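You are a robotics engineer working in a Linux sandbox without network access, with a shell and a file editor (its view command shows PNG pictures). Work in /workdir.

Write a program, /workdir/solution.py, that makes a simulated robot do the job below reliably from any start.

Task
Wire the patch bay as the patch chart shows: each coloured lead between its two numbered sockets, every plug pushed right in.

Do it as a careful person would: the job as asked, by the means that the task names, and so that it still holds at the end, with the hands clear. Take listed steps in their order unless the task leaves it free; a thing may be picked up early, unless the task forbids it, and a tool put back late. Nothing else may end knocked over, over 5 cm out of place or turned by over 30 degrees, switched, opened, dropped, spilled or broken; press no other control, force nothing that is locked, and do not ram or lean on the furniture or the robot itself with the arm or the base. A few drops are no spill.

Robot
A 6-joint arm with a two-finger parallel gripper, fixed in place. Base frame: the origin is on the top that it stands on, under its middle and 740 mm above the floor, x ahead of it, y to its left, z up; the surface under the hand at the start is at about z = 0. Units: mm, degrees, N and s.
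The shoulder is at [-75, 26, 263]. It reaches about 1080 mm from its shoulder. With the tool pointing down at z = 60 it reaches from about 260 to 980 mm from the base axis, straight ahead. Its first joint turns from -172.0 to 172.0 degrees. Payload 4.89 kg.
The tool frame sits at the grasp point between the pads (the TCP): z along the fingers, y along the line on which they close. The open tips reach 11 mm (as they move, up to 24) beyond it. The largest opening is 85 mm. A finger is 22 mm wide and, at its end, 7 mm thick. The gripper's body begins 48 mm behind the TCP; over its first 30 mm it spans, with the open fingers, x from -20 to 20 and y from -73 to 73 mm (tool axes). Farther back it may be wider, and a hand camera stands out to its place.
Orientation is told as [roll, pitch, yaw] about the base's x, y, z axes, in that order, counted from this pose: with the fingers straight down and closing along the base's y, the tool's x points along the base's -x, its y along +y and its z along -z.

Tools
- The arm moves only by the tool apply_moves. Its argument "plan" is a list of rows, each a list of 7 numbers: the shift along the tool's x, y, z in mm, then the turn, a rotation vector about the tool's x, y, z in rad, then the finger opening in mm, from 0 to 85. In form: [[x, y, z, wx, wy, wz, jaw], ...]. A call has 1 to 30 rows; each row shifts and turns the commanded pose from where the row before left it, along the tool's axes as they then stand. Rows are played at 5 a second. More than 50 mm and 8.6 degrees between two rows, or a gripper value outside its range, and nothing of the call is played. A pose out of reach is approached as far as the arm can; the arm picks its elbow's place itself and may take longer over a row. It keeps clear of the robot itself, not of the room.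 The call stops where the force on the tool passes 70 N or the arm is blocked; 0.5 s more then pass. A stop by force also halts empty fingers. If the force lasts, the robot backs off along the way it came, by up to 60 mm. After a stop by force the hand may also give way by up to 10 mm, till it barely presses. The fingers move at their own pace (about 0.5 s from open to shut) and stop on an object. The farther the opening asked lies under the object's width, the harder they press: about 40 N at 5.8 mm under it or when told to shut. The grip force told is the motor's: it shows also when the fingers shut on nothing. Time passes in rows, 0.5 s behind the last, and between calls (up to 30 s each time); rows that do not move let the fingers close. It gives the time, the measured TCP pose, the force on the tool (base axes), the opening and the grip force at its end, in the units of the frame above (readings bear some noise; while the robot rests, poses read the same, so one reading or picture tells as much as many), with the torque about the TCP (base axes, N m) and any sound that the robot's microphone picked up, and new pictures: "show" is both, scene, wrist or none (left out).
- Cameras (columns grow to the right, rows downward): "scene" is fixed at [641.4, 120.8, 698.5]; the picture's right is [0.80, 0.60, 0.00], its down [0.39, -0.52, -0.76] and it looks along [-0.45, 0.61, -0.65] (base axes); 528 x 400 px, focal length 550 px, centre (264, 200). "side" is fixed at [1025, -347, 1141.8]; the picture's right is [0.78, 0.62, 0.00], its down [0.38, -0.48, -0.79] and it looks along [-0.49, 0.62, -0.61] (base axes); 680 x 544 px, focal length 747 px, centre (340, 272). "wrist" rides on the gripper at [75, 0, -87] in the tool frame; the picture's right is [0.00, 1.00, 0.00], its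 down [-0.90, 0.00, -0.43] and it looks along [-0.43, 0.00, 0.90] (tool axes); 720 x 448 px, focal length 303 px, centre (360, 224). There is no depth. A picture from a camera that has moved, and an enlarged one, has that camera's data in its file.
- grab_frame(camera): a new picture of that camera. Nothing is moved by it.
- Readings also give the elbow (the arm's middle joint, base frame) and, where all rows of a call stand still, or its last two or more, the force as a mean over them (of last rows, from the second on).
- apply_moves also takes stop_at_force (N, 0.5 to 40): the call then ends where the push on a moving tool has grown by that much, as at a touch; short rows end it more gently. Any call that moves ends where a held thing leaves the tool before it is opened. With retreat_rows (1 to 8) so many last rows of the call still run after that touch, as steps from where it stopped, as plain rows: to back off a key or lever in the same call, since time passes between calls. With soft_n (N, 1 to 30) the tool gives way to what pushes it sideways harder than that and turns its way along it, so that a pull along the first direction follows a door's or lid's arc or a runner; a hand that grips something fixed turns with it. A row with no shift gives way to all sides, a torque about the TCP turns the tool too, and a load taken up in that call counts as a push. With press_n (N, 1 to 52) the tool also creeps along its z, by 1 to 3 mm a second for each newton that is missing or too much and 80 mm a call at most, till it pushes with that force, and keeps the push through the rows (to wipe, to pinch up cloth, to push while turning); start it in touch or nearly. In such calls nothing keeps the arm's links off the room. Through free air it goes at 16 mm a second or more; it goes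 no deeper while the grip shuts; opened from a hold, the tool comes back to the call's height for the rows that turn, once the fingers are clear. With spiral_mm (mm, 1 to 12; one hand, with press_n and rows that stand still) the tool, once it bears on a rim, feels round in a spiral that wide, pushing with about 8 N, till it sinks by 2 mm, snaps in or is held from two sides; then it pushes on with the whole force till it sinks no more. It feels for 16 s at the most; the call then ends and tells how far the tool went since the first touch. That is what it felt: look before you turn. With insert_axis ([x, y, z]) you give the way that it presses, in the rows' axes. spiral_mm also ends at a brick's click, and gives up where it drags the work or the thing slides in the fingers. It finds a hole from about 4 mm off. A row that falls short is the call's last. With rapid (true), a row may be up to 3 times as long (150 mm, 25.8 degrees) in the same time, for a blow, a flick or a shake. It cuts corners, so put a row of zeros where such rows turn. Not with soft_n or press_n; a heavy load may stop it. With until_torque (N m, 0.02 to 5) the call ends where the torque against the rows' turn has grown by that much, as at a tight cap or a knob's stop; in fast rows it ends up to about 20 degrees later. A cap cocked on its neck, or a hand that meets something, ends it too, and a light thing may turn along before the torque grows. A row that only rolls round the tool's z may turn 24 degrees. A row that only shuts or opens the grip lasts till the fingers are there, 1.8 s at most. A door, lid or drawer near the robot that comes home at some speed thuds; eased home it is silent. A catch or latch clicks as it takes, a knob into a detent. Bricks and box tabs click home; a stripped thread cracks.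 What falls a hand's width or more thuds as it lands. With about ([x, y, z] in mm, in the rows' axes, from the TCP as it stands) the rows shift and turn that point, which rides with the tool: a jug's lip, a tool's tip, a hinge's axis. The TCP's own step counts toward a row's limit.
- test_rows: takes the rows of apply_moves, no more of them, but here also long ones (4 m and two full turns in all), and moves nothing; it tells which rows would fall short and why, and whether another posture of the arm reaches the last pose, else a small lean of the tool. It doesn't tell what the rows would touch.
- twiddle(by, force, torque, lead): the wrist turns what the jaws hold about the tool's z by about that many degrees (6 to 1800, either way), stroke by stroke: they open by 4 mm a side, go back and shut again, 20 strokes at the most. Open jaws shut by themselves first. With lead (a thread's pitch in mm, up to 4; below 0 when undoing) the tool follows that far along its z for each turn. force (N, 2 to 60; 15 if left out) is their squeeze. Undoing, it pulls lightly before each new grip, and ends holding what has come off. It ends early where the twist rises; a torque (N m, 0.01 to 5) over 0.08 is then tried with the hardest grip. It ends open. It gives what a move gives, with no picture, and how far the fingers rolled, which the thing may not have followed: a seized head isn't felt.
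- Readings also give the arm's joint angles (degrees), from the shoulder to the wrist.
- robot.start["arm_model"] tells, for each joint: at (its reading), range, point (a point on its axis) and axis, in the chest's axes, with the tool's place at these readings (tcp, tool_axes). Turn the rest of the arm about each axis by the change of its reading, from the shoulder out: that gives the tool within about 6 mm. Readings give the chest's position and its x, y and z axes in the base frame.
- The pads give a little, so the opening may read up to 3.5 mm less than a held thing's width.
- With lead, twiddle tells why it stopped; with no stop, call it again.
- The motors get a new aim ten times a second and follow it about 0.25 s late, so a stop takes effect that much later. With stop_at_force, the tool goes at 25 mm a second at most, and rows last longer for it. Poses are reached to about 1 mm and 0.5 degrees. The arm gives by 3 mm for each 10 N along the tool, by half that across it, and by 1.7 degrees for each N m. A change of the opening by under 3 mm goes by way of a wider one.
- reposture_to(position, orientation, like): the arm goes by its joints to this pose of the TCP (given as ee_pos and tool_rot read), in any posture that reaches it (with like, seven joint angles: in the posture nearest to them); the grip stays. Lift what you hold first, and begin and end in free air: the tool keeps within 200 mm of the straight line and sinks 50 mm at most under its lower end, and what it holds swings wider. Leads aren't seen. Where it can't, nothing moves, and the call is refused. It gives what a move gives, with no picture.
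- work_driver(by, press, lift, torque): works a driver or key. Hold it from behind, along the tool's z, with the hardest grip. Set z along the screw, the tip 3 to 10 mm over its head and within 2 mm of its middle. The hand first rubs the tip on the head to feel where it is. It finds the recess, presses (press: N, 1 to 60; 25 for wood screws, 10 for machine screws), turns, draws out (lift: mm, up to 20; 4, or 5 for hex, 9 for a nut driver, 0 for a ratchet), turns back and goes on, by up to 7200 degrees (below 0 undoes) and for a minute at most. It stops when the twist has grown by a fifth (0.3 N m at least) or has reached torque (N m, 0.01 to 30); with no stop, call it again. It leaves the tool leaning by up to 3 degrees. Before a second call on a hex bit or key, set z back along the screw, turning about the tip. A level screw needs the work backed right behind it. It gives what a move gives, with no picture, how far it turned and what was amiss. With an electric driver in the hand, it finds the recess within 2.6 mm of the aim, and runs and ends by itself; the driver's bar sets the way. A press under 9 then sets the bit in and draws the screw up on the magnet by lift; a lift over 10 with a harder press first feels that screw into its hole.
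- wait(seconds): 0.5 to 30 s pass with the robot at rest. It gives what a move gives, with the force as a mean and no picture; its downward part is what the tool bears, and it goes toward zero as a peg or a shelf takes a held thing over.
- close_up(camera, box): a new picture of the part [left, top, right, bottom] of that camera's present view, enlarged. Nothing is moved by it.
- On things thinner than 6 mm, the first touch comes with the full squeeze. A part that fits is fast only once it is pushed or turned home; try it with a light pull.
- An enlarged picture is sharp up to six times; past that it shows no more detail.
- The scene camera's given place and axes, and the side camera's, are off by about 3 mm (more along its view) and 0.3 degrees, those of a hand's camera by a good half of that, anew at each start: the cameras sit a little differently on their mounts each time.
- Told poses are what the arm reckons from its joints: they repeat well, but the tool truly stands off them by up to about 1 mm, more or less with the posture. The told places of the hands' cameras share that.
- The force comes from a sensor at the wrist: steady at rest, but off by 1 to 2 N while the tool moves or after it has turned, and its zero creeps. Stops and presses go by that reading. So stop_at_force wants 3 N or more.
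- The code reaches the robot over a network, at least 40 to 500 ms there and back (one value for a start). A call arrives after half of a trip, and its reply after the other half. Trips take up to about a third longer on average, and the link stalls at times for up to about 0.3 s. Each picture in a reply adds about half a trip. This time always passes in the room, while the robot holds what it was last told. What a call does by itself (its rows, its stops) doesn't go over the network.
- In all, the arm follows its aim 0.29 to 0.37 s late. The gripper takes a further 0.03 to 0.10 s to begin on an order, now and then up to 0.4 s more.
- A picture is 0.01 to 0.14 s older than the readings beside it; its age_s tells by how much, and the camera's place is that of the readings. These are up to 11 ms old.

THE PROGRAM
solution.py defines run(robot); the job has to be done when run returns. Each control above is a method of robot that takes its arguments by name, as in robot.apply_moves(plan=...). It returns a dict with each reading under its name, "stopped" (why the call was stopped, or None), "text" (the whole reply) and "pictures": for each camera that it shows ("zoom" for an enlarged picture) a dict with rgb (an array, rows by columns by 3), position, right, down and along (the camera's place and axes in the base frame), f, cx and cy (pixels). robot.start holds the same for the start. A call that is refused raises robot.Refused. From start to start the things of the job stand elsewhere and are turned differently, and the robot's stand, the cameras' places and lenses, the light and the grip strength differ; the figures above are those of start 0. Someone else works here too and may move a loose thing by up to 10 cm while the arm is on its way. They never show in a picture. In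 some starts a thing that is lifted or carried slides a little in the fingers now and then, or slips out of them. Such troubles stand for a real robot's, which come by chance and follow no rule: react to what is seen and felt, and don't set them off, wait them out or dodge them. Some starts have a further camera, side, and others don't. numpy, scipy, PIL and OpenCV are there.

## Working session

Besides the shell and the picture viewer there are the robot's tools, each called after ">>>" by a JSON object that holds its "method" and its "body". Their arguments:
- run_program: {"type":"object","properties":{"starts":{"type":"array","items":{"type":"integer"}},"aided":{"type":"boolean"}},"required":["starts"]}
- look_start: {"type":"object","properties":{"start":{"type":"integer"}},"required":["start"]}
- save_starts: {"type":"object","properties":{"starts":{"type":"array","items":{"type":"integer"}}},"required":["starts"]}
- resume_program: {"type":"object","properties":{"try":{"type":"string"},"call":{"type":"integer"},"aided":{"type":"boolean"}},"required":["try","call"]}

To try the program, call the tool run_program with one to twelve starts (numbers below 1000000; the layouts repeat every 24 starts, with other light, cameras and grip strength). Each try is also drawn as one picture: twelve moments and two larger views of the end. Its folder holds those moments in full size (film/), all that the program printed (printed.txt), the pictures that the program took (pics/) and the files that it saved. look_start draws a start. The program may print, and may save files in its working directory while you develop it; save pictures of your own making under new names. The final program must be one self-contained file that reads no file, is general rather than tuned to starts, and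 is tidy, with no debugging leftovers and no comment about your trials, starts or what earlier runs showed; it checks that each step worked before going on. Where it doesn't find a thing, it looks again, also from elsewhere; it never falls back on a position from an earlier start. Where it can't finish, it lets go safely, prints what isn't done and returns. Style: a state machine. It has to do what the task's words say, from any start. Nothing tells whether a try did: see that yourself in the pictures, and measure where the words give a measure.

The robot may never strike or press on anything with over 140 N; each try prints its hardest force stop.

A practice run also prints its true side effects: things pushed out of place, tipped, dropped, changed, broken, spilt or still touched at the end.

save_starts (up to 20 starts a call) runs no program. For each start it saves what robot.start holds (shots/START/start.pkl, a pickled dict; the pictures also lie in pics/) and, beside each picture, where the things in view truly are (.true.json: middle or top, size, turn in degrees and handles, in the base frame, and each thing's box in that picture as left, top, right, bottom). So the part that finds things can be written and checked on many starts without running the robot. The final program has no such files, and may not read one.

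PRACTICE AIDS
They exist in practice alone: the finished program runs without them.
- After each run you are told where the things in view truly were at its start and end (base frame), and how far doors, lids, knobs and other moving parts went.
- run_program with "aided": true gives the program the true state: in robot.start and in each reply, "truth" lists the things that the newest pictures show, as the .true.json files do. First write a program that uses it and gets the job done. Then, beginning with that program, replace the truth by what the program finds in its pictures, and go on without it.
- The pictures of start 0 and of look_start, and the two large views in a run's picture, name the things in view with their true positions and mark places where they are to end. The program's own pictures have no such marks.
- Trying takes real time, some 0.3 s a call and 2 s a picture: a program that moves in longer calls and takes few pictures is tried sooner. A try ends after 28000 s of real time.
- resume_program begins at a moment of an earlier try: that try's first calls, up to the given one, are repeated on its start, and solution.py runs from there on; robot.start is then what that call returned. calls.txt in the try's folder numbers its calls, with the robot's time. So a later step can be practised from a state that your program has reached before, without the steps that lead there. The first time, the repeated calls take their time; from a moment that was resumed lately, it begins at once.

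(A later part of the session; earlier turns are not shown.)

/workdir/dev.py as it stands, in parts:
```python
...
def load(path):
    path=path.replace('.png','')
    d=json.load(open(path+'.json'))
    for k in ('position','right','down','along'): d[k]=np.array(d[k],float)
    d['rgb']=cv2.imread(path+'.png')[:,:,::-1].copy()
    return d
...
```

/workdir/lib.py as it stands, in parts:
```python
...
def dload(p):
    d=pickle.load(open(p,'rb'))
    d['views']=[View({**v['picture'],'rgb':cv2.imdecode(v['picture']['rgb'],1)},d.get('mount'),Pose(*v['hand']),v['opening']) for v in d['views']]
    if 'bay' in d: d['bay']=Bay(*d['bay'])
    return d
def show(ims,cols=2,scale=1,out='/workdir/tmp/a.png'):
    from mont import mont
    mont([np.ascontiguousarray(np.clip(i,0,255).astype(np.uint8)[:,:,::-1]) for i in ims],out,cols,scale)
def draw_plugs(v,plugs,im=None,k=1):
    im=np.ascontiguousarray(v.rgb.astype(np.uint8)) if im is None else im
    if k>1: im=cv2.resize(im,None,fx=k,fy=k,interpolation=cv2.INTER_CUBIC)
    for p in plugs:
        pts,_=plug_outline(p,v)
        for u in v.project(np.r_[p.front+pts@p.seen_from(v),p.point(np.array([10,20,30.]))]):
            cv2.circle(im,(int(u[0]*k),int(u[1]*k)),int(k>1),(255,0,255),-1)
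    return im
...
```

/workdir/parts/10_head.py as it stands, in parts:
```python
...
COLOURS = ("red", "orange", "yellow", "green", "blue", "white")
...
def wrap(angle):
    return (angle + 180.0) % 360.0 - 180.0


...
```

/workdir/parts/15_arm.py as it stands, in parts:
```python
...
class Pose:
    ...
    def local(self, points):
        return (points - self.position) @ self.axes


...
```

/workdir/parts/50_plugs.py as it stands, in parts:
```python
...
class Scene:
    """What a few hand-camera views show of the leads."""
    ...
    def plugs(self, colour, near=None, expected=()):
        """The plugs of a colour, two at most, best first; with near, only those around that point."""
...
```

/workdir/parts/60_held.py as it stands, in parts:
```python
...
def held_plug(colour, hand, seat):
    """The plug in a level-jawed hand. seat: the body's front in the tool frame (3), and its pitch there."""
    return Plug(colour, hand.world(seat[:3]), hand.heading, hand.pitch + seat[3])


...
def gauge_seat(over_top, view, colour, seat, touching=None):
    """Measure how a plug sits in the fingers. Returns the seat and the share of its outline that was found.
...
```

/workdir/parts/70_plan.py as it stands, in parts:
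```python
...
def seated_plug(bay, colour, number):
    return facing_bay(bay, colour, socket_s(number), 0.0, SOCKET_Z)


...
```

```bash
cd /workdir && cat parts/80_job.py devhook.py lib.py lg.py
```

```text
# ---------------------------------------------------------------- the job

class Job:
    """The state machine. Each state is a method that returns the next state, or None at the end."""

    def __init__(self, robot):
        self.robot, self.arm = robot, Arm(robot)
        self.mount = np.zeros(7)
        self.bay = self.chart = None
        self.plugs = {colour: [] for colour in COLOURS}
        self.home = {}  # socket: the colour of the plug that was pushed right into it
        self.failures = []  # places where a grip failed
        self.laid = []  # colours of the leads that were laid aside
        self.attempts = Counter()
        self.errand = self.grasp = self.seat = self.backdrop = None

    def run(self):
        state = self.find_bay
        try:
            while state:
                dstate(self, state)  #DEV
                state = state()
        except (GiveUp, self.robot.Refused) as reason:
            self.stand_down(reason)

    # -- helpers

    def attempt(self, what, limit):
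        """Count one more try at something, and give up beyond the limit."""
        self.attempts[what] += 1
        if self.attempts[what] > limit:
            raise GiveUp(f"could not {what}")
        return self.attempts[what] - 1

    def over_bay(self, s, d, z, turn=0.0, pitch=0.0):
        return Pose(self.bay.world([s, d, z]), self.bay.heading + turn, pitch)

    def picture(self, box=None):
        reply = self.robot.close_up(camera="wrist", box=box) if box else self.robot.grab_frame(camera="wrist")
        dtruth(reply)  #DEV
        return View(next(iter(reply["pictures"].values())), self.mount, self.arm.pose, self.arm.width)

    def look(self, pose, jaw=None):
        self.arm.travel(self.arm.within_reach(pose), jaw=jaw, rest=1)
        return self.picture()

    def rise(self, z, step=45.0):
        if self.arm.pose.position[2] < z - 5:
            self.arm.travel(self.arm.within_reach(self.arm.pose.at_height(z)), step=step)

    def holding(self):
        return abs(self.arm.width - 2 * BODY_RADIUS) < 1.6

    def pose_for(self, tip):
        """The hand's pose that has the held plug level, square to the bay, with its tip at (s, d, z)."""
        pose = Pose(np.zeros(3), self.bay.heading, -self.seat[3])
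        return pose.moved(self.bay.world(tip) - held_plug("", pose, self.seat).point(PIN_LENGTH))

    def tip(self):
        return self.bay.local(held_plug("", self.arm.pose, self.seat).point(PIN_LENGTH))

    def let_go(self):
        self.arm.grip(RELEASE_OPENING)
        self.seat = None
        self.arm.travel(self.arm.aim.moved(-45 * self.arm.aim.axes[:, 2]), step=15)
        self.rise(CARRY_Z)

    def track_bay(self, views):
        """Follow a small shift of the bay; False if the views do not show it about where it was."""
        bay, _, confirmed = fit_bay(views, self.bay)
        dlog('  track', confirmed, self.bay.local(bay.origin), wrap(bay.heading - self.bay.heading))  #DEV
        if confirmed > 0.6:
            self.bay = bay
        return confirmed > 0.6

    def bay_viewpoints(self):
        """Poses to look for the bay from: where the fixed cameras suggest, then all over the table."""
        hints = []
        for camera in set(self.robot.start["pictures"]) - {"wrist"}:
            view = View(self.robot.grab_frame(camera=camera)["pictures"][camera])
            score, bay = search_bay(view, view.on_level(view.centre, BAY_TOP), 500, np.arange(0, 360, 4.0))
            turn = 180 * (bay.local(view.position)[1] < 0)
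            hints.append((score, bay.world([0, -20, 0]), bay.heading + turn))
        for _, middle, heading in sorted(hints, key=lambda hint: -hint[0]):
            yield Pose(middle - 80 * direction(heading) + UP * HANG_Z, heading)
        ahead = heading_of(self.arm.outward(self.arm.pose.position))
        for swing, reach in itertools.product((0, 25, 50, 25, 0, -25, -50), (450, 700)):
            yield Pose(self.arm.column + reach * direction(ahead + swing) + UP * HANG_Z, ahead + swing + 90)

    # -- states: getting to know the place

    def find_bay(self):
        self.attempt("keep track of the bay", 8)
        self.rise(HANG_Z)
        known = [self.over_bay(0, 60, HANG_Z)] if self.bay else []
        for pose in itertools.chain(known, self.bay_viewpoints()):
            view = self.look(pose)
            score, bay = search_bay(view, view.on_level(view.centre, BAY_TOP), 260, np.arange(0, 360, 4.0))
            bay, _, confirmed = fit_bay([view], bay)
            dlog('  bay', score, confirmed, bay.origin, bay.heading)  #DEV
            if score > 0.6 and confirmed > 0.45:
                self.bay = bay
                return self.approach if self.seat is not None else self.survey if self.chart else self.calibrate
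        raise GiveUp("the patch bay was not found")

    def calibrate(self):
        """Find how the hand camera sits on its mount, from views of the bay."""
        views = [self.picture()]
        for place in ((0, 120, 130, 0, 40), (110, 70, 115, 25, 10), (0, 45, 110), (-110, 70, 115, -25, 10)):
            views.append(self.look(self.over_bay(*place)))
        bay, mount, _ = fit_bay(views, self.bay, self.mount)
        dlog('  cal', mount, [fit_bay([view], bay)[2] for view in views]); dsave('cal', self, views)  #DEV
        if any(np.linalg.norm(fit_bay([view], bay)[0].origin - bay.origin) > 2 for view in views) or not self.track_bay(views[:1]):
            return self.find_bay
        self.bay, self.mount = bay, mount
        return self.read_chart

    def read_chart(self):
        """Read the chart from one place after another, until two readings agree."""
        readings = []
        for s, z, turn, pitch in ((0, 255, 0, 70), (-50, 235, 0, 74), (70, 255, 0, 74), (0, 290, 0, 62),
                                  (-130, 255, -20, 70), (140, 255, 20, 70), (0, 200, 0, 80)):
            self.rise(200)
            view = self.look(self.over_bay(s, 130, z, turn, pitch))
            reading = read_chart(view, self.bay)
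            dlog('  chart', reading); dsave('chart', self, [view])  #DEV
            if reading and reading in readings:
                self.chart = reading
                self.arm.travel(self.over_bay(s, 130, SURVEY_Z))
                return self.survey
            readings.append(reading)
        raise GiveUp("the patch chart could not be read")

    def survey(self):
        """Find all plugs, and check that those plugged in so far are still right in."""
        self.rise(CARRY_Z)
        views = []
        for places in (((-200, 140), (0, 100), (180, 140)), ((230, 20), (0, 220), (-260, 40))):
            if self.bay.local(self.arm.pose.position)[0] * places[0][0] < 0:
                places = places[::-1]
            views += [self.look(self.over_bay(s, d, SURVEY_Z, pitch=-5), jaw=85) for s, d in places]
            if not self.track_bay(views):
                return self.find_bay
            scene = Scene(views, self.bay)
            for colour in COLOURS:
                expected = [seated_plug(self.bay, colour, n) for n in self.chart[colour]]
                self.plugs[colour] = scene.plugs(colour, expected=expected)
            dsave('survey', self, views); dplugs(self)  #DEV
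            if all(len(plugs) == 2 for plugs in self.plugs.values()):
                break
        for number, colour in list(self.home.items()):
            gaps = [self.bay.local(p.front)[1] for p in self.plugs[colour] if socket_of(self.bay, p) == number]
            if (gaps[0] > 4.5) if gaps else len(self.plugs[colour]) == 2:
                dlog('  !!! no longer home', number, gaps)  #DEV
                del self.home[number]
        return self.choose

    def choose(self):
        if len(self.home) == 2 * len(COLOURS):
            return self.finish
        self.attempt("finish in a reasonable number of moves", 45)
        planner = Planner(self.bay, self.chart, self.plugs, self.home, self.failures, self.laid)
        self.errand = planner.next_errand(may_lay_aside=len(self.laid) < 3)
        derrand(self)  #DEV
        if self.errand is None:
            self.attempt("find the remaining plugs", 2)
            return self.survey
        self.attempts["line the plug up"] = 0
        return self.inspect

    # -- states: picking a plug up

    def inspect(self):
        """Look at the chosen plug from three sides and work out a grip."""
        plug = self.errand.plug
        above = Pose(plug.middle, plug.heading).at_height(max(CARRY_Z, plug.middle[2] + 85))
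        sides = [above.world(np.array([-55.0, aside, 0.0])) for aside in (-60, 60)]
        limit = max(WORK_HALF_LENGTH, abs(self.bay.local(plug.middle)[0]))
        excess = sum(s - np.clip(s, -limit, limit) for s in self.bay.local(np.array(sides))[:, 0])
        sides.sort(key=lambda place: np.linalg.norm(place - self.arm.pose.position))
        views = [self.look(Pose(place - excess * self.bay.axes[:, 0], plug.heading, -5), jaw=30) for place in sides]
        views.append(self.look(above))
        scene = Scene(views, self.bay)
        found = [p for p in scene.plugs(plug.colour, plug.middle) if np.linalg.norm(p.middle - plug.middle) < 14]
        dsave('close', self, views)  #DEV
        if not found or scene.pattern_score(plug.colour, found[0].front[None], found[0].axis[None], views[-1]) < 0.35:
            self.failures.append(plug.middle)
            return self.survey
        plug = found[0]
        dplug(self, plug)  #DEV
        if plug.middle[2] < BODY_RADIUS + 1.5 and abs(plug.pitch) < 4:
            plug = replace(plug, front=plug.front * [1, 1, 0] + UP * BODY_RADIUS, pitch=0.0)
        self.errand.plug, clutter = plug, scene.clutter(plug)
        for lean in sorted(itertools.product((0, 4, -4, 8, 14), (0, 4, -4, 8, -8, 13, -13)), key=np.linalg.norm):
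            clear = (g for g in sorted(grasps(plug, clutter, *lean), key=lambda g: g.cost)
                     if self.bay.clearance(g.pose.world(hand_points(g.opening))).min() > 2)
            self.grasp = next(clear, None)
            if self.grasp and self.arm.can_reach(self.grasp.pose):
                dlog('  grasp', lean, 'cost', self.grasp.cost, 'open', self.grasp.opening, self.grasp.seat, len(clutter))  #DEV
                return self.take
        self.failures.append(plug.middle)
        return self.choose

    def take(self):
        arm, pose = self.arm, self.grasp.pose
        back = -pose.axes[:, 2]
        arm.travel(pose.moved(65 * back), jaw=self.grasp.opening)
        arm.move(pose.moved(20 * back), step=15)
        arm.move(pose, step=2.5, touch=6)
        short = (arm.pose.position - pose.position) @ back
        dlog('  down short', short, arm.stopped, arm.force)  #DEV
        if self.grasp.seat[2] + short < tip_depth(2 * BODY_RADIUS) - 1:
            arm.grip(0)
            dlog('  width', arm.width)  #DEV
            if self.holding():
                self.seat = self.grasp.seat + [0, 0, short, 0]
                return self.lift
        self.failures.append(self.errand.plug.middle)
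        self.let_go()
        return self.survey

    def lift(self):
        """Lift the plug; a lead with no end plugged in is lifted until it hangs, and set down on top of all else."""
        arm, errand = self.arm, self.errand
        if socket_of(self.bay, errand.plug):
            arm.move(arm.aim.moved(-STANDOFF * self.bay.inward), step=4)
        arm.travel(arm.aim.moved(-75 * arm.aim.axes[:, 2]), step=15)
        dlog('  lifted', arm.width, arm.force)  #DEV
        if errand.lane is not None and self.holding():
            d = self.bay.local(errand.spot.front)[1] if errand.spot else STANDOFF
            s = np.clip(self.bay.local(arm.pose.position)[0], -WORK_HALF_LENGTH, WORK_HALF_LENGTH)
            over_lane = self.over_bay(errand.lane, d - self.seat[0], HANG_Z)
            for pose in (self.over_bay(s, STANDOFF + 20, HANG_Z), over_lane, over_lane.at_height(CARRY_Z + 60)):
                if self.holding():
                    arm.travel(arm.within_reach(pose), step=22, rest=2)
                    dlog('  carried', arm.width, arm.force, arm.stopped)  #DEV
        if not self.holding():
            return self.recover
        return self.approach if errand.socket else self.lay_down

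    def lay_down(self):
        spot = self.errand.spot
        down = self.pose_for(self.bay.local(spot.point(PIN_LENGTH)) + [0, 0, 0.5])
        self.arm.travel(down.at_height(CARRY_Z), down.moved(30 * UP), step=22)
        self.arm.move(down, step=2.5, touch=4)
        self.let_go()
        self.laid.append(spot.colour)
        return self.survey

    def recover(self):
        """The plug is gone or sits badly: lower whatever is left in the fingers, let go and look again."""
        dlog('  !!! recover', self.arm.width, self.arm.stopped)  #DEV
        if self.arm.width > 2:
            self.rise(CARRY_Z)
            s = np.clip(self.bay.local(self.arm.pose.position)[0], -WORK_HALF_LENGTH, WORK_HALF_LENGTH)
            self.arm.travel(self.over_bay(s, 130, CARRY_Z), self.over_bay(s, 130, 70), step=22)
            self.arm.move(self.over_bay(s, 130, 28), step=3, touch=4)
        self.let_go()
        return self.survey

    # -- states: plugging in

    def approach(self):
        """Bring the pin before its socket, a little high, and measure how the plug sits in the fingers."""
        arm, s = self.arm, socket_s(self.errand.socket)
        self.attempts["line the plug up"] += 1
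        if self.attempts["line the plug up"] > 4:
            return self.recover
        self.rise(CARRY_Z)
        arm.travel(self.over_bay(s, 42, 122), step=25, rest=1)
        if not self.holding():
            return self.recover
        self.backdrop = self.picture(HELD_BOX)
        before = self.pose_for([s, 16, SOCKET_Z + TOUCH_HEIGHT + 6])
        arm.travel(before.at_height(CARRY_Z - 10), step=25)
        if not arm.travel(before, step=5, touch=6):
            return self.find_bay if self.holding() else self.recover
        view = self.picture(HELD_BOX)
        seat, found = gauge_seat([self.backdrop, view], self.errand.plug.colour, self.seat)
        dlog('  gauge', self.seat, seat, found); dsave('held', self, [self.backdrop, view])  #DEV
        if found < 0.5 or not self.holding():
            return self.approach
        self.seat = seat
        seated = self.pose_for([s, -PIN_LENGTH, SOCKET_Z])
        if self.bay.clearance(seated.world(hand_points(RELEASE_OPENING))).min() < 1 or abs(seat[3]) > 22:
            return self.recover
        return self.line_up

    def line_up(self):
        """Rest the pin on the face above the socket, where one picture shows just how the two lie."""
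        arm, number = self.arm, self.errand.socket
        s, z = socket_s(number), SOCKET_Z + TOUCH_HEIGHT
        if arm.travel(self.pose_for([s, 5, z]), step=3, touch=4) and arm.move(self.pose_for([s, -7, z]), step=1, touch=4):
            arm.travel(self.pose_for([s, 14, z]), step=5)
            return self.find_bay
        view = self.picture(HELD_BOX)
        ring = find_ring(view, self.bay, number, self.bay.world(self.tip()))
        dlog('  touch', self.tip(), None if ring is None else self.bay.local(ring) - [s, 0, 30]); dsave('touch', self, [self.backdrop, view])  #DEV
        arm.travel(arm.pose.moved(-4 * self.bay.inward))
        if ring is None:
            arm.travel(arm.pose.moved(-10 * self.bay.inward))
            return self.find_bay
        self.bay = Bay(*(ring - s * self.bay.axes[:, 0])[:2], self.bay.heading)
        seat, found = gauge_seat([self.backdrop, view], self.errand.plug.colour, self.seat, touching=self.bay)
        dlog('  gauge2', seat, found)  #DEV
        if found < 0.5 or abs(seat[3] - self.seat[3]) > 4:
            arm.travel(arm.pose.moved(-10 * self.bay.inward))
            return self.approach
        self.seat = seat
        return self.insert

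    def insert(self):
        """Slide the pin halfway in, ease off what pushes it sideways, and push until it snaps home."""
        arm, s = self.arm, socket_s(self.errand.socket)
        arm.travel(self.pose_for([s, 3, SOCKET_Z]), step=6, rest=2)
        unloaded = arm.force
        arm.move(self.pose_for([s, -13, SOCKET_Z]), step=1.5, touch=7, rest=2)
        sideways = (arm.force - unloaded) @ self.bay.axes
        dlog('  half', self.tip() - [s, 0, 30], sideways, arm.stopped)  #DEV
        if self.tip()[1] < -6:
            give = self.bay.axes @ np.clip(sideways / [5.5, np.inf, 3.5] * (abs(sideways) > 2.5), -1.5, 1.5)
            home = arm.aim.moved(give + self.bay.inward * ((self.pose_for([s, -PIN_LENGTH, SOCKET_Z]).position - arm.aim.position) @ self.bay.inward))
            for beyond in (3.0, 4.2, 5.5, 7.0, 8.5):
                arm.move(home.moved(beyond * self.bay.inward), step=2.5, rest=2)
                dlog('  push', beyond, self.tip() - [s, 0, 30], (arm.force - unloaded) @ self.bay.axes, arm.heard, arm.stopped)  #DEV
                if "snap" in arm.heard or "click" in arm.heard:
                    return self.release
        arm.travel(arm.pose.moved((self.tip()[1] - 14) * self.bay.inward), step=4)
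        return self.approach

    def release(self):
        self.arm.move(self.arm.pose)
        self.home[self.errand.socket] = self.errand.plug.colour
        self.let_go()
        return self.survey

    # -- states: the end

    def finish(self):
        self.rise(SURVEY_Z)
        print("All leads are plugged in as the chart shows.")

    def stand_down(self, reason):
        """Put down what is held, clear the hand and say what is left."""
        try:
            if self.seat is not None:
                self.recover()
            self.rise(SURVEY_Z)
        except self.robot.Refused:
            pass
        left = [f"{c} {n}" for c, numbers in (self.chart or {}).items() for n in numbers if n not in self.home]
        print(f"Stopped: {reason}. Not plugged in: {', '.join(left) or 'any lead'}.")


def run(robot):
    Job(robot).run()


# ---- dev hooks
import pickle as _pk, time as _time, traceback as _tb
cv2.setNumThreads(1)
np.set_printoptions(precision=1,suppress=True,linewidth=200)
_N=[0]; _TRUTH={}; _T0=_time.time(); _CALLS=[0]
def dlog(*a):
    with open('log.txt','a') as f: print(*[round(float(x),2) if isinstance(x,(float,np.floating)) else x[:60] if isinstance(x,str) and x.startswith('stopped') else x for x in a],file=f)
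def dtruth(r):
    T=r.get('truth') or []
    _TRUTH['last']=T
def dstate(job,state): dlog('%s t=%.0f cpu=%.0f call=%d'%(state.__name__.upper(),_time.time()-_T0,_time.process_time(),_CALLS[0]))
def _pl(job,p):
    s,d,z=job.bay.local(p.front); return '%s(%.0f,%.0f,%.0f h%.0f p%.0f %.2f)'%(p.colour[0],s,d,z,wrap(p.heading-job.bay.heading),p.pitch,p.score)
def dplug(job,p): dlog('  plug',_pl(job,p))
def dplugs(job): dlog('  ',' '.join((_pl(job,p) if job.home.get(socket_of(job.bay,p))!=c else '%s%d:%.1f'%(c[0],socket_of(job.bay,p),job.bay.local(p.front)[1])) for c in COLOURS for p in job.plugs[c]),'MISSING' if sum(map(len,job.plugs.values()))<12 else '')
def derrand(job):
    e=job.errand
    dlog('  errand',e and (_pl(job,e.plug),e.socket,e.spot and _pl(job,e.spot),e.lane and float(e.lane)))
def dsave(tag,job,views,**kw):
    _N[0]+=1
    vs=[dict(picture={**v.picture,'rgb':cv2.imencode('.jpg',np.ascontiguousarray(v.picture['rgb']),[cv2.IMWRITE_JPEG_QUALITY,97,cv2.IMWRITE_JPEG_SAMPLING_FACTOR,0x111111])[1]},hand=(v.hand.position,v.hand.heading,v.hand.pitch,v.hand.roll),opening=v.opening) for v in views]
    e=job.errand
    _pk.dump(dict(views=vs,truth=_TRUTH.get('last'),bay=(*job.bay.origin[:2],job.bay.heading),mount=job.mount,seat=job.seat,home=dict(job.home),chart=job.chart,
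        plug=e and (e.plug.colour,e.plug.front,e.plug.heading,e.plug.pitch),socket=e and e.socket,**kw),open('d%03d_%s.pkl'%(_N[0],tag),'wb'))
    dlog('  saved d%03d_%s'%(_N[0],tag))
class _Count:
    def __init__(s,r): s.r=r; s.start=r.start; s.Refused=r.Refused
    def __getattr__(s,n):
        def f(**k):
            _CALLS[0]+=1
            r=getattr(s.r,n)(**k)
            if r.get('heard') and r['heard']!='snap': dlog('  !!! heard',r['heard'])
            if r.get('stopped') and 'as much as was asked' not in r['stopped']: dlog('  !!! stop:',' '+r['stopped'][:200],r.get('contact_force'))
            return r
        return f
_run=run
def run(robot):
    try: _run(_Count(robot))
    except Exception:
        dlog(_tb.format_exc()); print(_tb.format_exc()[-400:])
    dlog('END t=%.0f cpu=%.0f'%(_time.time()-_T0,_time.process_time()))
import glob,pickle,time,sys
for _f in sorted(glob.glob('/workdir/parts/*.py')): exec(compile(open(_f).read(),_f,'exec'))
np.set_printoptions(precision=2,suppress=True,linewidth=200)
def dload(p):
    d=pickle.load(open(p,'rb'))
    d['views']=[View({**v['picture'],'rgb':cv2.imdecode(v['picture']['rgb'],1)},d.get('mount'),Pose(*v['hand']),v['opening']) for v in d['views']]
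    if 'bay' in d: d['bay']=Bay(*d['bay'])
    return d
def show(ims,cols=2,scale=1,out='/workdir/tmp/a.png'):
    from mont import mont
    mont([np.ascontiguousarray(np.clip(i,0,255).astype(np.uint8)[:,:,::-1]) for i in ims],out,cols,scale)
def draw_plugs(v,plugs,im=None,k=1):
    im=np.ascontiguousarray(v.rgb.astype(np.uint8)) if im is None else im
    if k>1: im=cv2.resize(im,None,fx=k,fy=k,interpolation=cv2.INTER_CUBIC)
    for p in plugs:
        pts,_=plug_outline(p,v)
        for u in v.project(np.r_[p.front+pts@p.seen_from(v),p.point(np.array([10,20,30.]))]):
            cv2.circle(im,(int(u[0]*k),int(u[1]*k)),int(k>1),(255,0,255),-1)
    return im
def cmp_truth(p,truth):
    T=[t for t in truth or [] if t['name']==p.colour+' patch plug']
    if not T: return None
    c=p.point(-5.);t=min(T,key=lambda t:np.linalg.norm(c-t['centre']))
    return np.r_[c-t['centre'],(p.heading-t['yaw'])%180-90,p.pitch,t.get('tilt',0)-90]
import sys,re
for r in sys.argv[1:]:
    print('==',r);line=''
    for l in open(r+'/log.txt'):
        l=re.sub(r' +',' ',l.strip()).replace('[ ','[').replace(' ]',']').replace("'",'')
        if l.startswith('CHOOSE'): print(line);line='c'+l.split('call=')[1]
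        elif l.startswith('errand'): line+=' '+l[8:-1].replace(', None','')
        elif l.startswith('grasp'): line+=' G'+l.split('cost ')[1].split()[0]+('' if '(0, 0)' in l else l[6:l.index(')')+1])
        elif l.startswith('width'): line+='' if abs(float(l[6:])-14)<1 else ' W'+l[6:]
        elif l.startswith('gauge2'): line+=' pit'+l.split()[-2][:-1]
        elif l.startswith('gauge') and float(l.split()[-1])<.5: line+=' BADGAUGE'+l.split()[-1]
        elif l.startswith('half') and 'stopped' in l: line+=' '+l[:l.index('stopped')]
        elif l.startswith('push'): line+=' snap' if 'snap' in l else ' P'+l.split('] [')[1].split()[1]
        elif l.startswith('!!!'): line+=' '+l[2:70]
        elif l.startswith('FIND_BAY'): line+=' FB'
        elif l.endswith('MISSING'): line+=' M'
        elif l.startswith(('END','Trace')): line+=' '+l
    print(line)
```

```bash
cd /workdir && cat tg.py; cat exp1.py; cat t.py; ls runs; ls runs/009_start0 | head -60
```

```text
from lib import *
ims=[];R={}
for f in sorted(glob.glob(sys.argv[1]+'/d*_touch.pkl')):
    d=dload(f);b=d['bay'];c=d['plug'][0];v=d['views'][-1];n=d['socket']
    ring=find_ring(v,b,n,held_plug(c,v.hand,d['seat']).point(30.))
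    if ring is None: print(f,'no ring');continue
    b=Bay(*(ring-socket_s(n)*b.axes[:,0])[:2],b.heading)
    seat,q=gauge_seat(*d['views'],c,d['seat']*[1,1,1,0],touching=b);s1,_=gauge_seat(*d['views'],c,d['seat']*[1,1,1,0])
    k=(f.split('/')[1],c)
    if k not in R and c in sys.argv[2:]:
        L=np.min([own_colour(o,c) for o in d['views']],0);L=(L-L.min())/np.ptp(L)*255
        for im in (v.rgb,np.dstack([L]*3)): ims.append(draw_plugs(v,[held_plug(c,v.hand,seat)],np.ascontiguousarray(im.astype(np.uint8)),k=2)[60:760,580:860])
    R.setdefault(k,[]).append('%.1f,%.1f(%.1f)%.0f'%(seat[2],seat[3],s1[3],q*100))
for k in R: print(k,' '.join(R[k][:9]))
if ims: show(ims[:6],6,.85)

def run(robot):
    robot=_Count(robot)
    try:
        J=Job(robot);arm=J.arm
        J.find_bay();J.calibrate()
        J.chart={'red': [1, 5], 'orange': [8, 10], 'yellow': [3, 6], 'green': [7, 9], 'blue': [2, 4], 'white': [12, 14]}
        def pick(c):
            J.survey()
            J.errand=Errand(min(J.plugs[c],key=lambda p:J.bay.local(p.front)[0]))
            assert J.inspect()==J.take
            assert J.take()==J.lift
            arm.travel(arm.pose.at_height(100),step=15)
        for c,s in (('yellow',200),('white',170)):
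            pick(c);arm.travel(arm.pose.at_height(380),arm.within_reach(J.over_bay(s,60,380)),arm.within_reach(J.over_bay(s,80,50)),step=30);J.let_go()
        pick('red')
        def second():
            T=robot.grab_frame(camera='scene')['truth']
            P=[t for t in T if t['name']=='red patch plug' and np.linalg.norm(np.array(t['centre'])-arm.pose.position)>27]
            if not P: return 'none'
            t=P[0];s,d,z=J.bay.local(np.array(t['centre']))-[S0,D0,0]
            return '(%.0f %.0f %.0f h%.0f t%d)'%(s,d,z,(t['yaw']+90-J.bay.heading+135)%180-135,t.get('tilt',0))
        S0,D0=-150,35
        o=lambda s,d,z:J.over_bay(S0+s,D0+d,z)
        V=[[(0,62,330),(0,62,110)],[(30,62,330),(0,62,110)],[(60,62,330),(0,62,110)],[(100,62,330),(0,62,110)],[(140,62,330),(0,62,110)],
           [(100,100,330),(0,62,110)],[(100,100,330),(0,120,150),(0,62,110)],[(100,10,330),(0,62,110)],[(30,0,330),(0,120,150),(0,62,110)],[(100,0,330),(50,120,150),(0,62,110)],[(180,20,330),(0,62,110)],[(40,30,330),(-60,90,150),(0,62,110)]]
        for v in V:
            arm.travel(arm.pose.at_height(380),o(v[0][0],v[0][1],380),step=25,rest=3);a=second() if v is V[0] or v is V[3] else ''
            arm.travel(*[o(*p) for p in v],step=20);b=second()
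            arm.travel(o(0,62,48),o(0,18,48),step=10);dlog('RES',v,a,b,second(),arm.width)
            arm.travel(o(0,40,100))
            if not J.holding(): J.let_go();pick('red')
    except Exception:
        dlog(_tb.format_exc())
    dlog('END t=%.0f cpu=%.0f'%(_time.time()-_T0,_time.process_time()))
from lib import *
for r in sorted(glob.glob('runs/008*')):
  c=dload(f'{r}/d001_cal.pkl');t=time.time();b,m,q=fit_bay(c['views'],c['bay'],c['mount']);print(r,m,b.origin-c['bay'].origin,q,time.time()-t)
  for n in('d003_survey','d004_close'):
    d=dload(f'{r}/{n}.pkl');[v.remount(m) for v in d['views']];t=time.time();S=Scene(d['views'],b);t1=time.time()-t
    P=[p for c in COLOURS for p in S.plugs(c)]
    E=np.array([np.r_[e[:3]@b.axes,e[3:]] for e in (cmp_truth(p,d['truth']) for p in P) if e is not None])
    print('  ',n,len(P),'%.1f %.1fs'%(t1,time.time()-t),' '.join('%s%.2f'%(p.colour[0],p.score) for p in P));print('      ',np.median(E,0),abs(E).max(0))
003_start5
004_start0
005_start0
006_start0
007_start0
008_start1
008_start10
008_start15
008_start4
009_start0
009_start2
009_start3
010_start0
010_start11
010_start13
010_start17
010_start2
010_start8
calls.txt
d001_cal.pkl
d002_chart.pkl
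d003_chart.pkl
d004_survey.pkl
d005_close.pkl
d006_held.pkl
d007_touch.pkl
d008_survey.pkl
d009_survey.pkl
d010_close.pkl
d011_held.pkl
d012_touch.pkl
d013_held.pkl
d014_survey.pkl
d015_close.pkl
d016_held.pkl
d017_survey.pkl
d018_survey.pkl
d019_close.pkl
d020_held.pkl
d021_touch.pkl
d022_survey.pkl
d023_survey.pkl
d024_close.pkl
d025_held.pkl
d026_touch.pkl
d027_survey.pkl
d028_survey.pkl
d029_close.pkl
d030_held.pkl
d031_touch.pkl
d032_survey.pkl
d033_close.pkl
d034_held.pkl
d035_touch.pkl
d036_survey.pkl
d037_survey.pkl
d038_close.pkl
d039_held.pkl
d040_touch.pkl
d041_held.pkl
d042_touch.pkl
d043_held.pkl
d044_touch.pkl
d045_held.pkl
d046_touch.pkl
d047_survey.pkl
d048_close.pkl
d049_held.pkl
d050_touch.pkl
d051_survey.pkl
d052_close.pkl
d053_held.pkl
d054_touch.pkl
d055_held.pkl
d056_touch.pkl
d057_held.pkl
d058_touch.pkl
d059_held.pkl
```

View /workdir/start0/pics/000_scene.png

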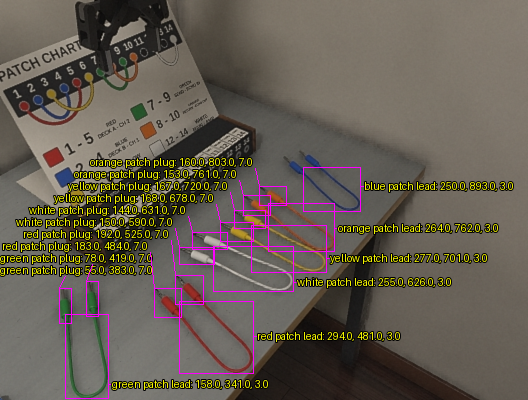

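```bash
cd /workdir && python3 tg.py 'runs/009_start[023]'
```

```text
('009_start0', 'white') 17.2,-0.9(-1.1)86 17.9,-0.1(-0.5)72 17.5,4.0(4.0)81
('009_start0', 'red') 17.3,3.4(3.5)88 18.7,-0.6(-1.0)86
('009_start0', 'yellow') 18.3,-0.3(-0.6)95 17.8,0.1(-0.4)88 17.8,0.3(-0.3)91 17.8,0.2(-0.3)91 17.8,0.2(-0.4)91 18.2,-0.4(-0.7)81
('009_start0', 'orange') 23.3,-0.5(-1.0)95 23.3,-0.5(-1.1)95 23.0,-0.6(-1.2)95 23.1,-0.5(-1.3)93 18.7,-0.3(-0.8)93 18.6,-0.3(-0.9)93 18.6,-0.4(-0.9)93 18.4,-0.3(-0.8)93 18.1,-0.8(-1.2)88
('009_start2', 'white') 17.8,-1.0(-1.6)86 17.6,-1.0(-1.6)84 17.9,-1.0(-1.6)86 17.6,-0.9(-1.5)86 17.4,-0.4(-1.0)88 16.9,-0.5(-1.1)86 16.9,-0.3(-1.0)88 17.0,-0.5(-1.0)88 18.0,3.9(3.7)84
('009_start2', 'red') 18.1,4.2(4.4)93 19.2,0.6(0.4)86
('009_start2', 'blue') 19.2,-0.5(-0.5)98 18.3,0.2(-0.1)86
('009_start2', 'yellow') 18.0,-0.0(-0.1)93 18.9,-0.2(-0.6)74 18.6,-0.3(-0.8)84 18.6,-0.2(-0.8)79 18.5,-0.2(-0.9)86 17.8,0.6(0.1)86 17.8,0.5(-0.0)86 18.5,0.1(-0.4)86 18.6,-0.0(-0.4)84
('009_start2', 'green') 19.2,-0.5(-0.6)86
('009_start2', 'orange') 18.1,-0.2(-0.6)84 18.1,-0.2(-0.7)81 18.0,-0.4(-1.0)84 18.0,-0.5(-1.0)84 18.6,-2.8(-3.0)81
('009_start3', 'red') 17.6,4.1(4.3)88 17.5,-0.2(-0.3)93
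('009_start3', 'yellow') 17.3,3.1(3.4)88 18.1,-0.6(-1.0)95 18.1,-0.5(-1.1)91 18.2,-0.5(-1.1)88 18.1,-0.6(-1.1)93 22.5,-0.2(-0.4)88
('009_start3', 'white') 17.5,2.1(1.8)84 17.5,2.0(1.7)84 17.6,-0.8(-1.3)86
```

```bash
cd /workdir && cat > tg2.py <<'E'
from lib import *
ims=[]
for f in sorted(glob.glob('runs/009_start[023]/d*_touch.pkl')):
    d=dload(f);b=d['bay'];c=d['plug'][0];v=d['views'][-1];n=d['socket']
    seat,q=gauge_seat(*d['views'],c,d['seat']*[1,1,1,0])
    if seat[3]>1.5 or d['seat'][0]<-22:
        print(f,c,d['seat'],seat,q)
        if len(ims)<4:
          for w in d['views']: ims.append(draw_plugs(w,[held_plug(c,w.hand,seat)]))
show(ims,2,.7)
E
python3 tg2.py
```

```text
runs/009_start0/d007_touch.pkl white [-24.29  -0.02  16.73   0.63] [-24.01   0.09  16.59  -1.1 ] 0.8604651162790697
runs/009_start0/d021_touch.pkl white [-25.12  -0.23  16.93   1.61] [-25.2   -0.11  17.31   3.96] 0.8372093023255814
runs/009_start0/d026_touch.pkl red [-25.09  -0.23  16.91  -1.74] [-26.17  -0.28  17.33   3.47] 0.8837209302325582
runs/009_start0/d035_touch.pkl yellow [-24.42  -0.07  17.62  -1.14] [-24.19  -0.26  17.31  -0.64] 0.9534883720930233
runs/009_start2/d019_touch.pkl red [-23.63   0.18  17.65  -3.62] [-26.14  -0.13  18.57   4.4 ] 0.9534883720930233
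runs/009_start2/d027_touch.pkl blue [-23.69  -0.22  18.1   -5.27] [-25.77  -0.16  19.08  -0.53] 0.9767441860465116
runs/009_start2/d035_touch.pkl yellow [-24.61   0.03  17.56  -2.45] [-25.18  -0.16  17.8   -0.11] 0.9302325581395349
runs/009_start2/d122_touch.pkl white [-23.7   -0.79  17.04  -1.12] [-24.89  -0.26  17.73   3.72] 0.8372093023255814
runs/009_start2/d125_touch.pkl white [-24.14  -0.22  17.43   0.05] [-25.02  -0.27  17.92   4.58] 0.8372093023255814
runs/009_start3/d007_touch.pkl red [-24.61  -0.01  17.64  -1.62] [-25.39   0.02  18.07   4.27] 0.8837209302325582
runs/009_start3/d015_touch.pkl yellow [-25.46  -0.    17.52  -0.42] [-26.06   0.06  18.11   3.4 ] 0.8837209302325582
runs/009_start3/d033_touch.pkl yellow [-24.54  -0.28  21.9   -2.23] [-24.81  -0.14  21.95  -0.41] 0.9302325581395349
runs/009_start3/d037_touch.pkl white [-25.4   -0.02  16.89   2.21] [-25.19  -0.11  16.71   1.8 ] 0.8372093023255814
runs/009_start3/d039_touch.pkl white [-24.58  -0.11  16.46  -1.23] [-25.5   -0.11  16.84   1.73] 0.8372093023255814
```

View /workdir/tmp/a.png

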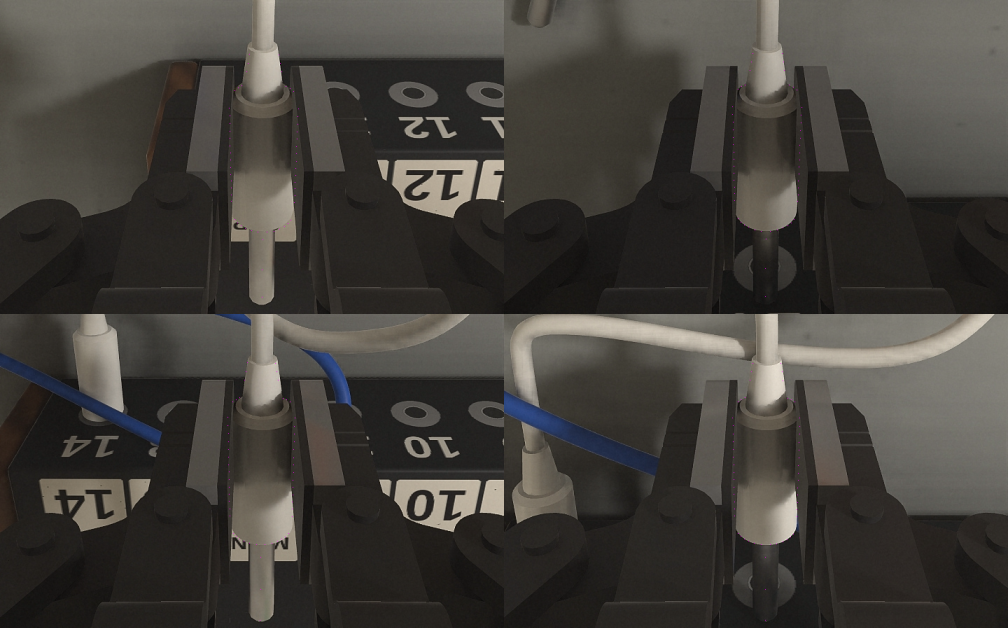

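```bash
cd /workdir
python3 - <<'E'
import glob,re,collections
R=collections.OrderedDict()
for f in sorted(glob.glob('/workdir/runs/010*/log.txt')):
    for l in open(f):
        if l.startswith('RES'):
            v=l[4:l.index(']')+1]; r=re.findall(r'\([^,()]*\)|none',l[l.index(']'):])
            R.setdefault(v,[]).append(r[-2:])
for v in R:
    print(v)
    for k in (0,1): print('    ',' '.join(re.sub(r' t\d+','',r[k]) for r in R[v]))
E
tail -3 runs/010_start0/calls.txt; tail -1 runs/010_start0/log.txt; tail -3 runs/009_start0/calls.txt; tail -1 runs/009_start0/log.txt
```

```text
[(0, 62, 330), (0, 62, 110)]
     (48 41 7 h-1) (1 41 94 h-0) (0 41 93 h-0) (7 80 7 h-35) (-1 42 92 h0) (10 42 7 h12)
     (57 16 7 h-3) (0 -1 30 h-0) (-3 -4 30 h1) (7 80 7 h-35) (-1 -1 30 h-1) (15 10 7 h16)
[(30, 62, 330), (0, 62, 110)]
     (108 42 7 h-23) (35 39 7 h4) (-1 40 92 h-0) (124 123 7 h-57) (-1 43 92 h0) (86 19 7 h-14)
     (105 40 7 h-23) (0 -1 31 h-0) (-1 -3 30 h1) (128 115 7 h-57) (-1 -1 30 h0) (80 21 7 h-11)
[(60, 62, 330), (0, 62, 110)]
     (104 48 7 h-22) (-1 41 94 h-0) (-1 41 93 h1) (110 102 7 h-42) (133 50 7 h-36) (85 45 7 h-18)
     (104 44 7 h-25) (0 -1 30 h-0) (-2 -3 30 h1) (120 92 7 h-46) (128 48 7 h-33) (89 37 7 h-20)
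[(100, 62, 330), (0, 62, 110)]
     (149 133 7 h-66) (0 41 93 h-0) (-1 41 93 h1) (139 145 7 h-68) (144 120 7 h-61) (144 125 7 h-64)
     (149 128 7 h-66) (0 -1 30 h-0) (-0 -2 30 h1) (140 138 7 h-66) (-1 -1 30 h0) (143 119 7 h-61)
[(140, 62, 330), (0, 62, 110)]
     (157 139 7 h-69) (155 122 7 h-64) (0 41 93 h1) (153 117 7 h-59) (-1 42 92 h0) (144 129 7 h-67)
     (157 134 7 h-69) (0 -1 30 h-0) (-0 -2 31 h1) (149 112 7 h-57) (-1 -1 30 h-1) (141 122 7 h-62)
[(100, 100, 330), (0, 62, 110)]
     (150 178 7 h-83) (-2 42 94 h-0) (1 40 93 h-0) (148 166 7 h-78) (153 169 7 h-81) (142 160 7 h-77)
     (151 173 7 h-83) (151 157 7 h-77) (-0 -2 30 h-0) (147 159 7 h-75) (-1 -1 30 h0) (143 153 7 h-74)
[(100, 100, 330), (0, 120, 150), (0, 62, 110)]
     (139 190 7 h-81) (127 174 7 h-76) (0 40 91 h-0) (125 178 7 h-75) (125 178 7 h-76) (118 173 7 h-77)
     (141 186 7 h-88) (131 170 7 h-81) (-0 -2 31 h-0) (128 173 7 h-79) (-2 -1 30 h0) (122 168 7 h-80)
[(100, 10, 330), (0, 62, 110)]
     (146 107 7 h-56) (128 94 7 h-49) (0 40 92 h-0) (125 96 7 h-51) (-2 43 92 h0) (122 84 7 h-48)
     (145 103 7 h-55) (1 -1 30 h-0) (-0 -2 30 h-0) (124 91 7 h-44) (-1 -1 30 h0) (120 78 7 h-41)
[(30, 0, 330), (0, 120, 150), (0, 62, 110)]
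     (88 49 7 h-17) (56 36 7 h-4) (1 41 91 h-0) (39 38 7 h0) (56 39 7 h-5) (47 39 7 h-4)
     (94 38 7 h-21) (0 -1 31 h1) (-1 -2 30 h-0) (43 25 7 h3) (-1 -1 30 h0) (53 22 7 h-4)
[(100, 0, 330), (50, 120, 150), (0, 62, 110)]
     (110 76 7 h-30) (0 42 93 h-0) (-1 40 93 h-0) (107 94 7 h-37) (119 97 7 h-41) (109 91 7 h-39)
     (117 68 7 h-37) (124 90 7 h-48) (-1 -2 31 h-0) (114 87 7 h-42) (124 91 7 h-48) (114 83 7 h-44)
[(180, 20, 330), (0, 62, 110)]
     (197 115 10 h-64) (-1 41 93 h-0) (0 40 93 h-1) (164 91 7 h-54) (-1 41 92 h0) (157 90 7 h-55)
     (193 118 10 h-68) (158 91 7 h-53) (-1 -2 30 h-1) (158 89 7 h-50) (0 -1 29 h0) (151 86 7 h-50)
[(40, 30, 330), (-60, 90, 150), (0, 62, 110)]
     (108 76 7 h-32) (0 41 92 h-0) (0 41 93 h-0) (63 53 7 h-14) (-1 44 91 h0) (67 47 7 h-15)
     (117 67 7 h-37) (0 -1 30 h-0) (-0 -2 31 h-0) (70 37 7 h-12) (0 -1 30 h0) (75 34 7 h-15)
179 286.1 s apply_moves
180 286.2 s grab_frame
181 287.4 s apply_moves
END t=468 cpu=22
738 917.6 s test_rows
739 919.8 s apply_moves
740 919.9 s grab_frame
END t=1240 cpu=91
```

```bash
cd /workdir && python3 - <<'E'
from lib import *
for n in (0,1,2,5):
    s=pickle.load(open(f'shots/{n}/start.pkl','rb'));m=s['arm_model']
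    if n==0:
        for k in m: print(k,np.array(m[k]) if k!='note' else m[k])
    print(n,s['chest position'],s['chest axes'][0],m['point'][0])
import json
for n in range(24):
    T=[]
    for f in glob.glob(f'shots/{n}/pics/*.true.json'):
        j=json.load(open(f));T+=j if isinstance(j,list) else j['things']
    s=pickle.load(open(f'shots/{n}/start.pkl','rb'));m=s['arm_model'];col=np.add(m['point'][0],s['chest position'])[:2]
    b=[t for t in T if t['name']=='patch bay'][0]
    P=[np.linalg.norm(np.array(t['centre'][:2])-col) for t in T if 'plug' in t['name']]
    print(n,'bay r %.0f'%np.linalg.norm(np.array(b.get('centre',b.get('top'))[:2])-col),'plugs %.0f..%.0f'%(min(P),max(P)),end=' | ')
E
```

```text
at [ 79.01  15.34   0.    87.45 102.68  90.    78.99]
range [[-170.  170.]
 [ -95.  112.]
 [   0.    0.]
 [   2.  164.]
 [ -66.  273.]
 [-170.  170.]
 [-175.  175.]]
point [[ 60.    0.    0. ]
 [-75.5  26.3   0. ]
 [-75.5  26.3   0. ]
 [ 74.6 111.7 409.9]
 [147.5 486.9 323.1]
 [ 22.8 511.2 323.1]
 [ 41.8 609.1 222.9]]
axis [[ 0.    0.    1.  ]
 [-0.98  0.19  0.  ]
 [ 0.    0.    0.  ]
 [-0.98  0.19  0.  ]
 [ 0.98 -0.19  0.  ]
 [-0.19 -0.98  0.  ]
 [-0.   -0.   -1.  ]]
slides [False False False False False False False]
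tcp [ 41.8 608.8  80.9]
tool_axes [[-1. -0.  0.]
 [-0.  1. -0.]
 [-0. -0. -1.]]
0 [-0.0, -0.0, 263.0] [1.0, -0.0002, 0.0] [60.0, 0.0, 0.0]
1 [-0.0, 0.1, 263.1] [1.0, -0.0002, 0.0] [60.0, 0.0, 0.0]
2 [0.1, -0.1, 262.9] [1.0, 0.0, 0.0] [60.0, 0.0, 0.0]
5 [-0.0, -0.0, 263.0] [1.0, -0.0002, 0.0] [60.0, 0.0, 0.0]Traceback (most recent call last):
  File "<stdin>", line 13, in <module>
IndexError: list index out of range
```

```bash
cd /workdir && for r in 0 2 3; do echo == $r; grep -A1 "saved d0[0-3]._survey" runs/009_start$r/log.txt | grep -v '^--' | paste - - | sed -E 's/ p-?[0-9]+ / /g; s/ +/ /g; s/saved //' | grep MISSING | head -3; done
```

```text
== 0
 d008_survey	 r(-204,132,7 h-14 1.00) r(-163,141,7 h-13 1.00) o(72,102,6 h-10 0.99) o(113,110,6 h-11 0.94) y(30,117,6 h1 0.99) y(-12,118,6 h1 0.99) g(-269,27,7 h-34 0.80) g(-305,4,6 h-32 0.79) w(211,124,7 h-132 0.91) w14:0.4 MISSING
 d009_survey	 r(-204,131,7 h-13 1.00) r(-164,141,6 h-13 1.00) o(72,102,6 h-11 0.97) o(113,110,6 h-11 0.93) y(-12,117,6 h1 0.97) y(30,117,6 h1 0.97) g(-304,5,7 h-33 0.83) g(-269,27,7 h-33 0.83) b(249,99,6 h-27 0.74) w(211,124,7 h-131 0.91) w14:0.7 MISSING
 d017_survey	 r(-210,131,7 h-16 1.00) r(-170,142,7 h-16 1.00) o(67,111,6 h-13 0.96) y(-18,124,6 h-1 0.99) y(24,124,6 h-1 0.99) g(-306,1,7 h-35 0.80) g(-271,26,7 h-35 0.78) b(274,34,9 h-104 0.93) b(263,83,9 h-109 0.92) w14:0.7 w(130,112,15 h-3 0.82) MISSING
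== 2
== 3
```

```bash
cd /workdir && cat > vs.py <<'E'
from lib import *
# view a saved survey/close with detections: vs.py file [cols scale]
d=dload(sys.argv[1]);S=Scene(d['views'],d['bay'])
P=[p for c in COLOURS for p in S.plugs(c,expected=[seated_plug(d['bay'],c,n) for n in d['chart'][c]])]
print(' '.join('%s(%.0f,%.0f,%.0f h%.0f p%.0f %.2f)'%(p.colour[0],*d['bay'].local(p.front),wrap(p.heading-d['bay'].heading),p.pitch,p.score) for p in P))
show([draw_plugs(v,P) for v in d['views'][-4:]],2,float(sys.argv[2]) if len(sys.argv)>2 else .8)
E
python3 vs.py runs/009_start0/d008_survey.pkl
```

```text
r(-164,141,6 h-13 p-0 1.00) r(-204,132,7 h-14 p2 1.00) o(72,102,6 h-10 p-0 0.99) o(113,110,6 h-11 p-1 0.94) y(30,117,6 h1 p-1 1.00) y(-12,118,6 h1 p-1 0.99) g(-269,27,7 h-34 p1 0.79) g(-304,4,6 h-33 p-1 0.79) w(211,124,7 h-132 p-1 0.91) w(182,1,30 h-0 p-1 0.85)
```

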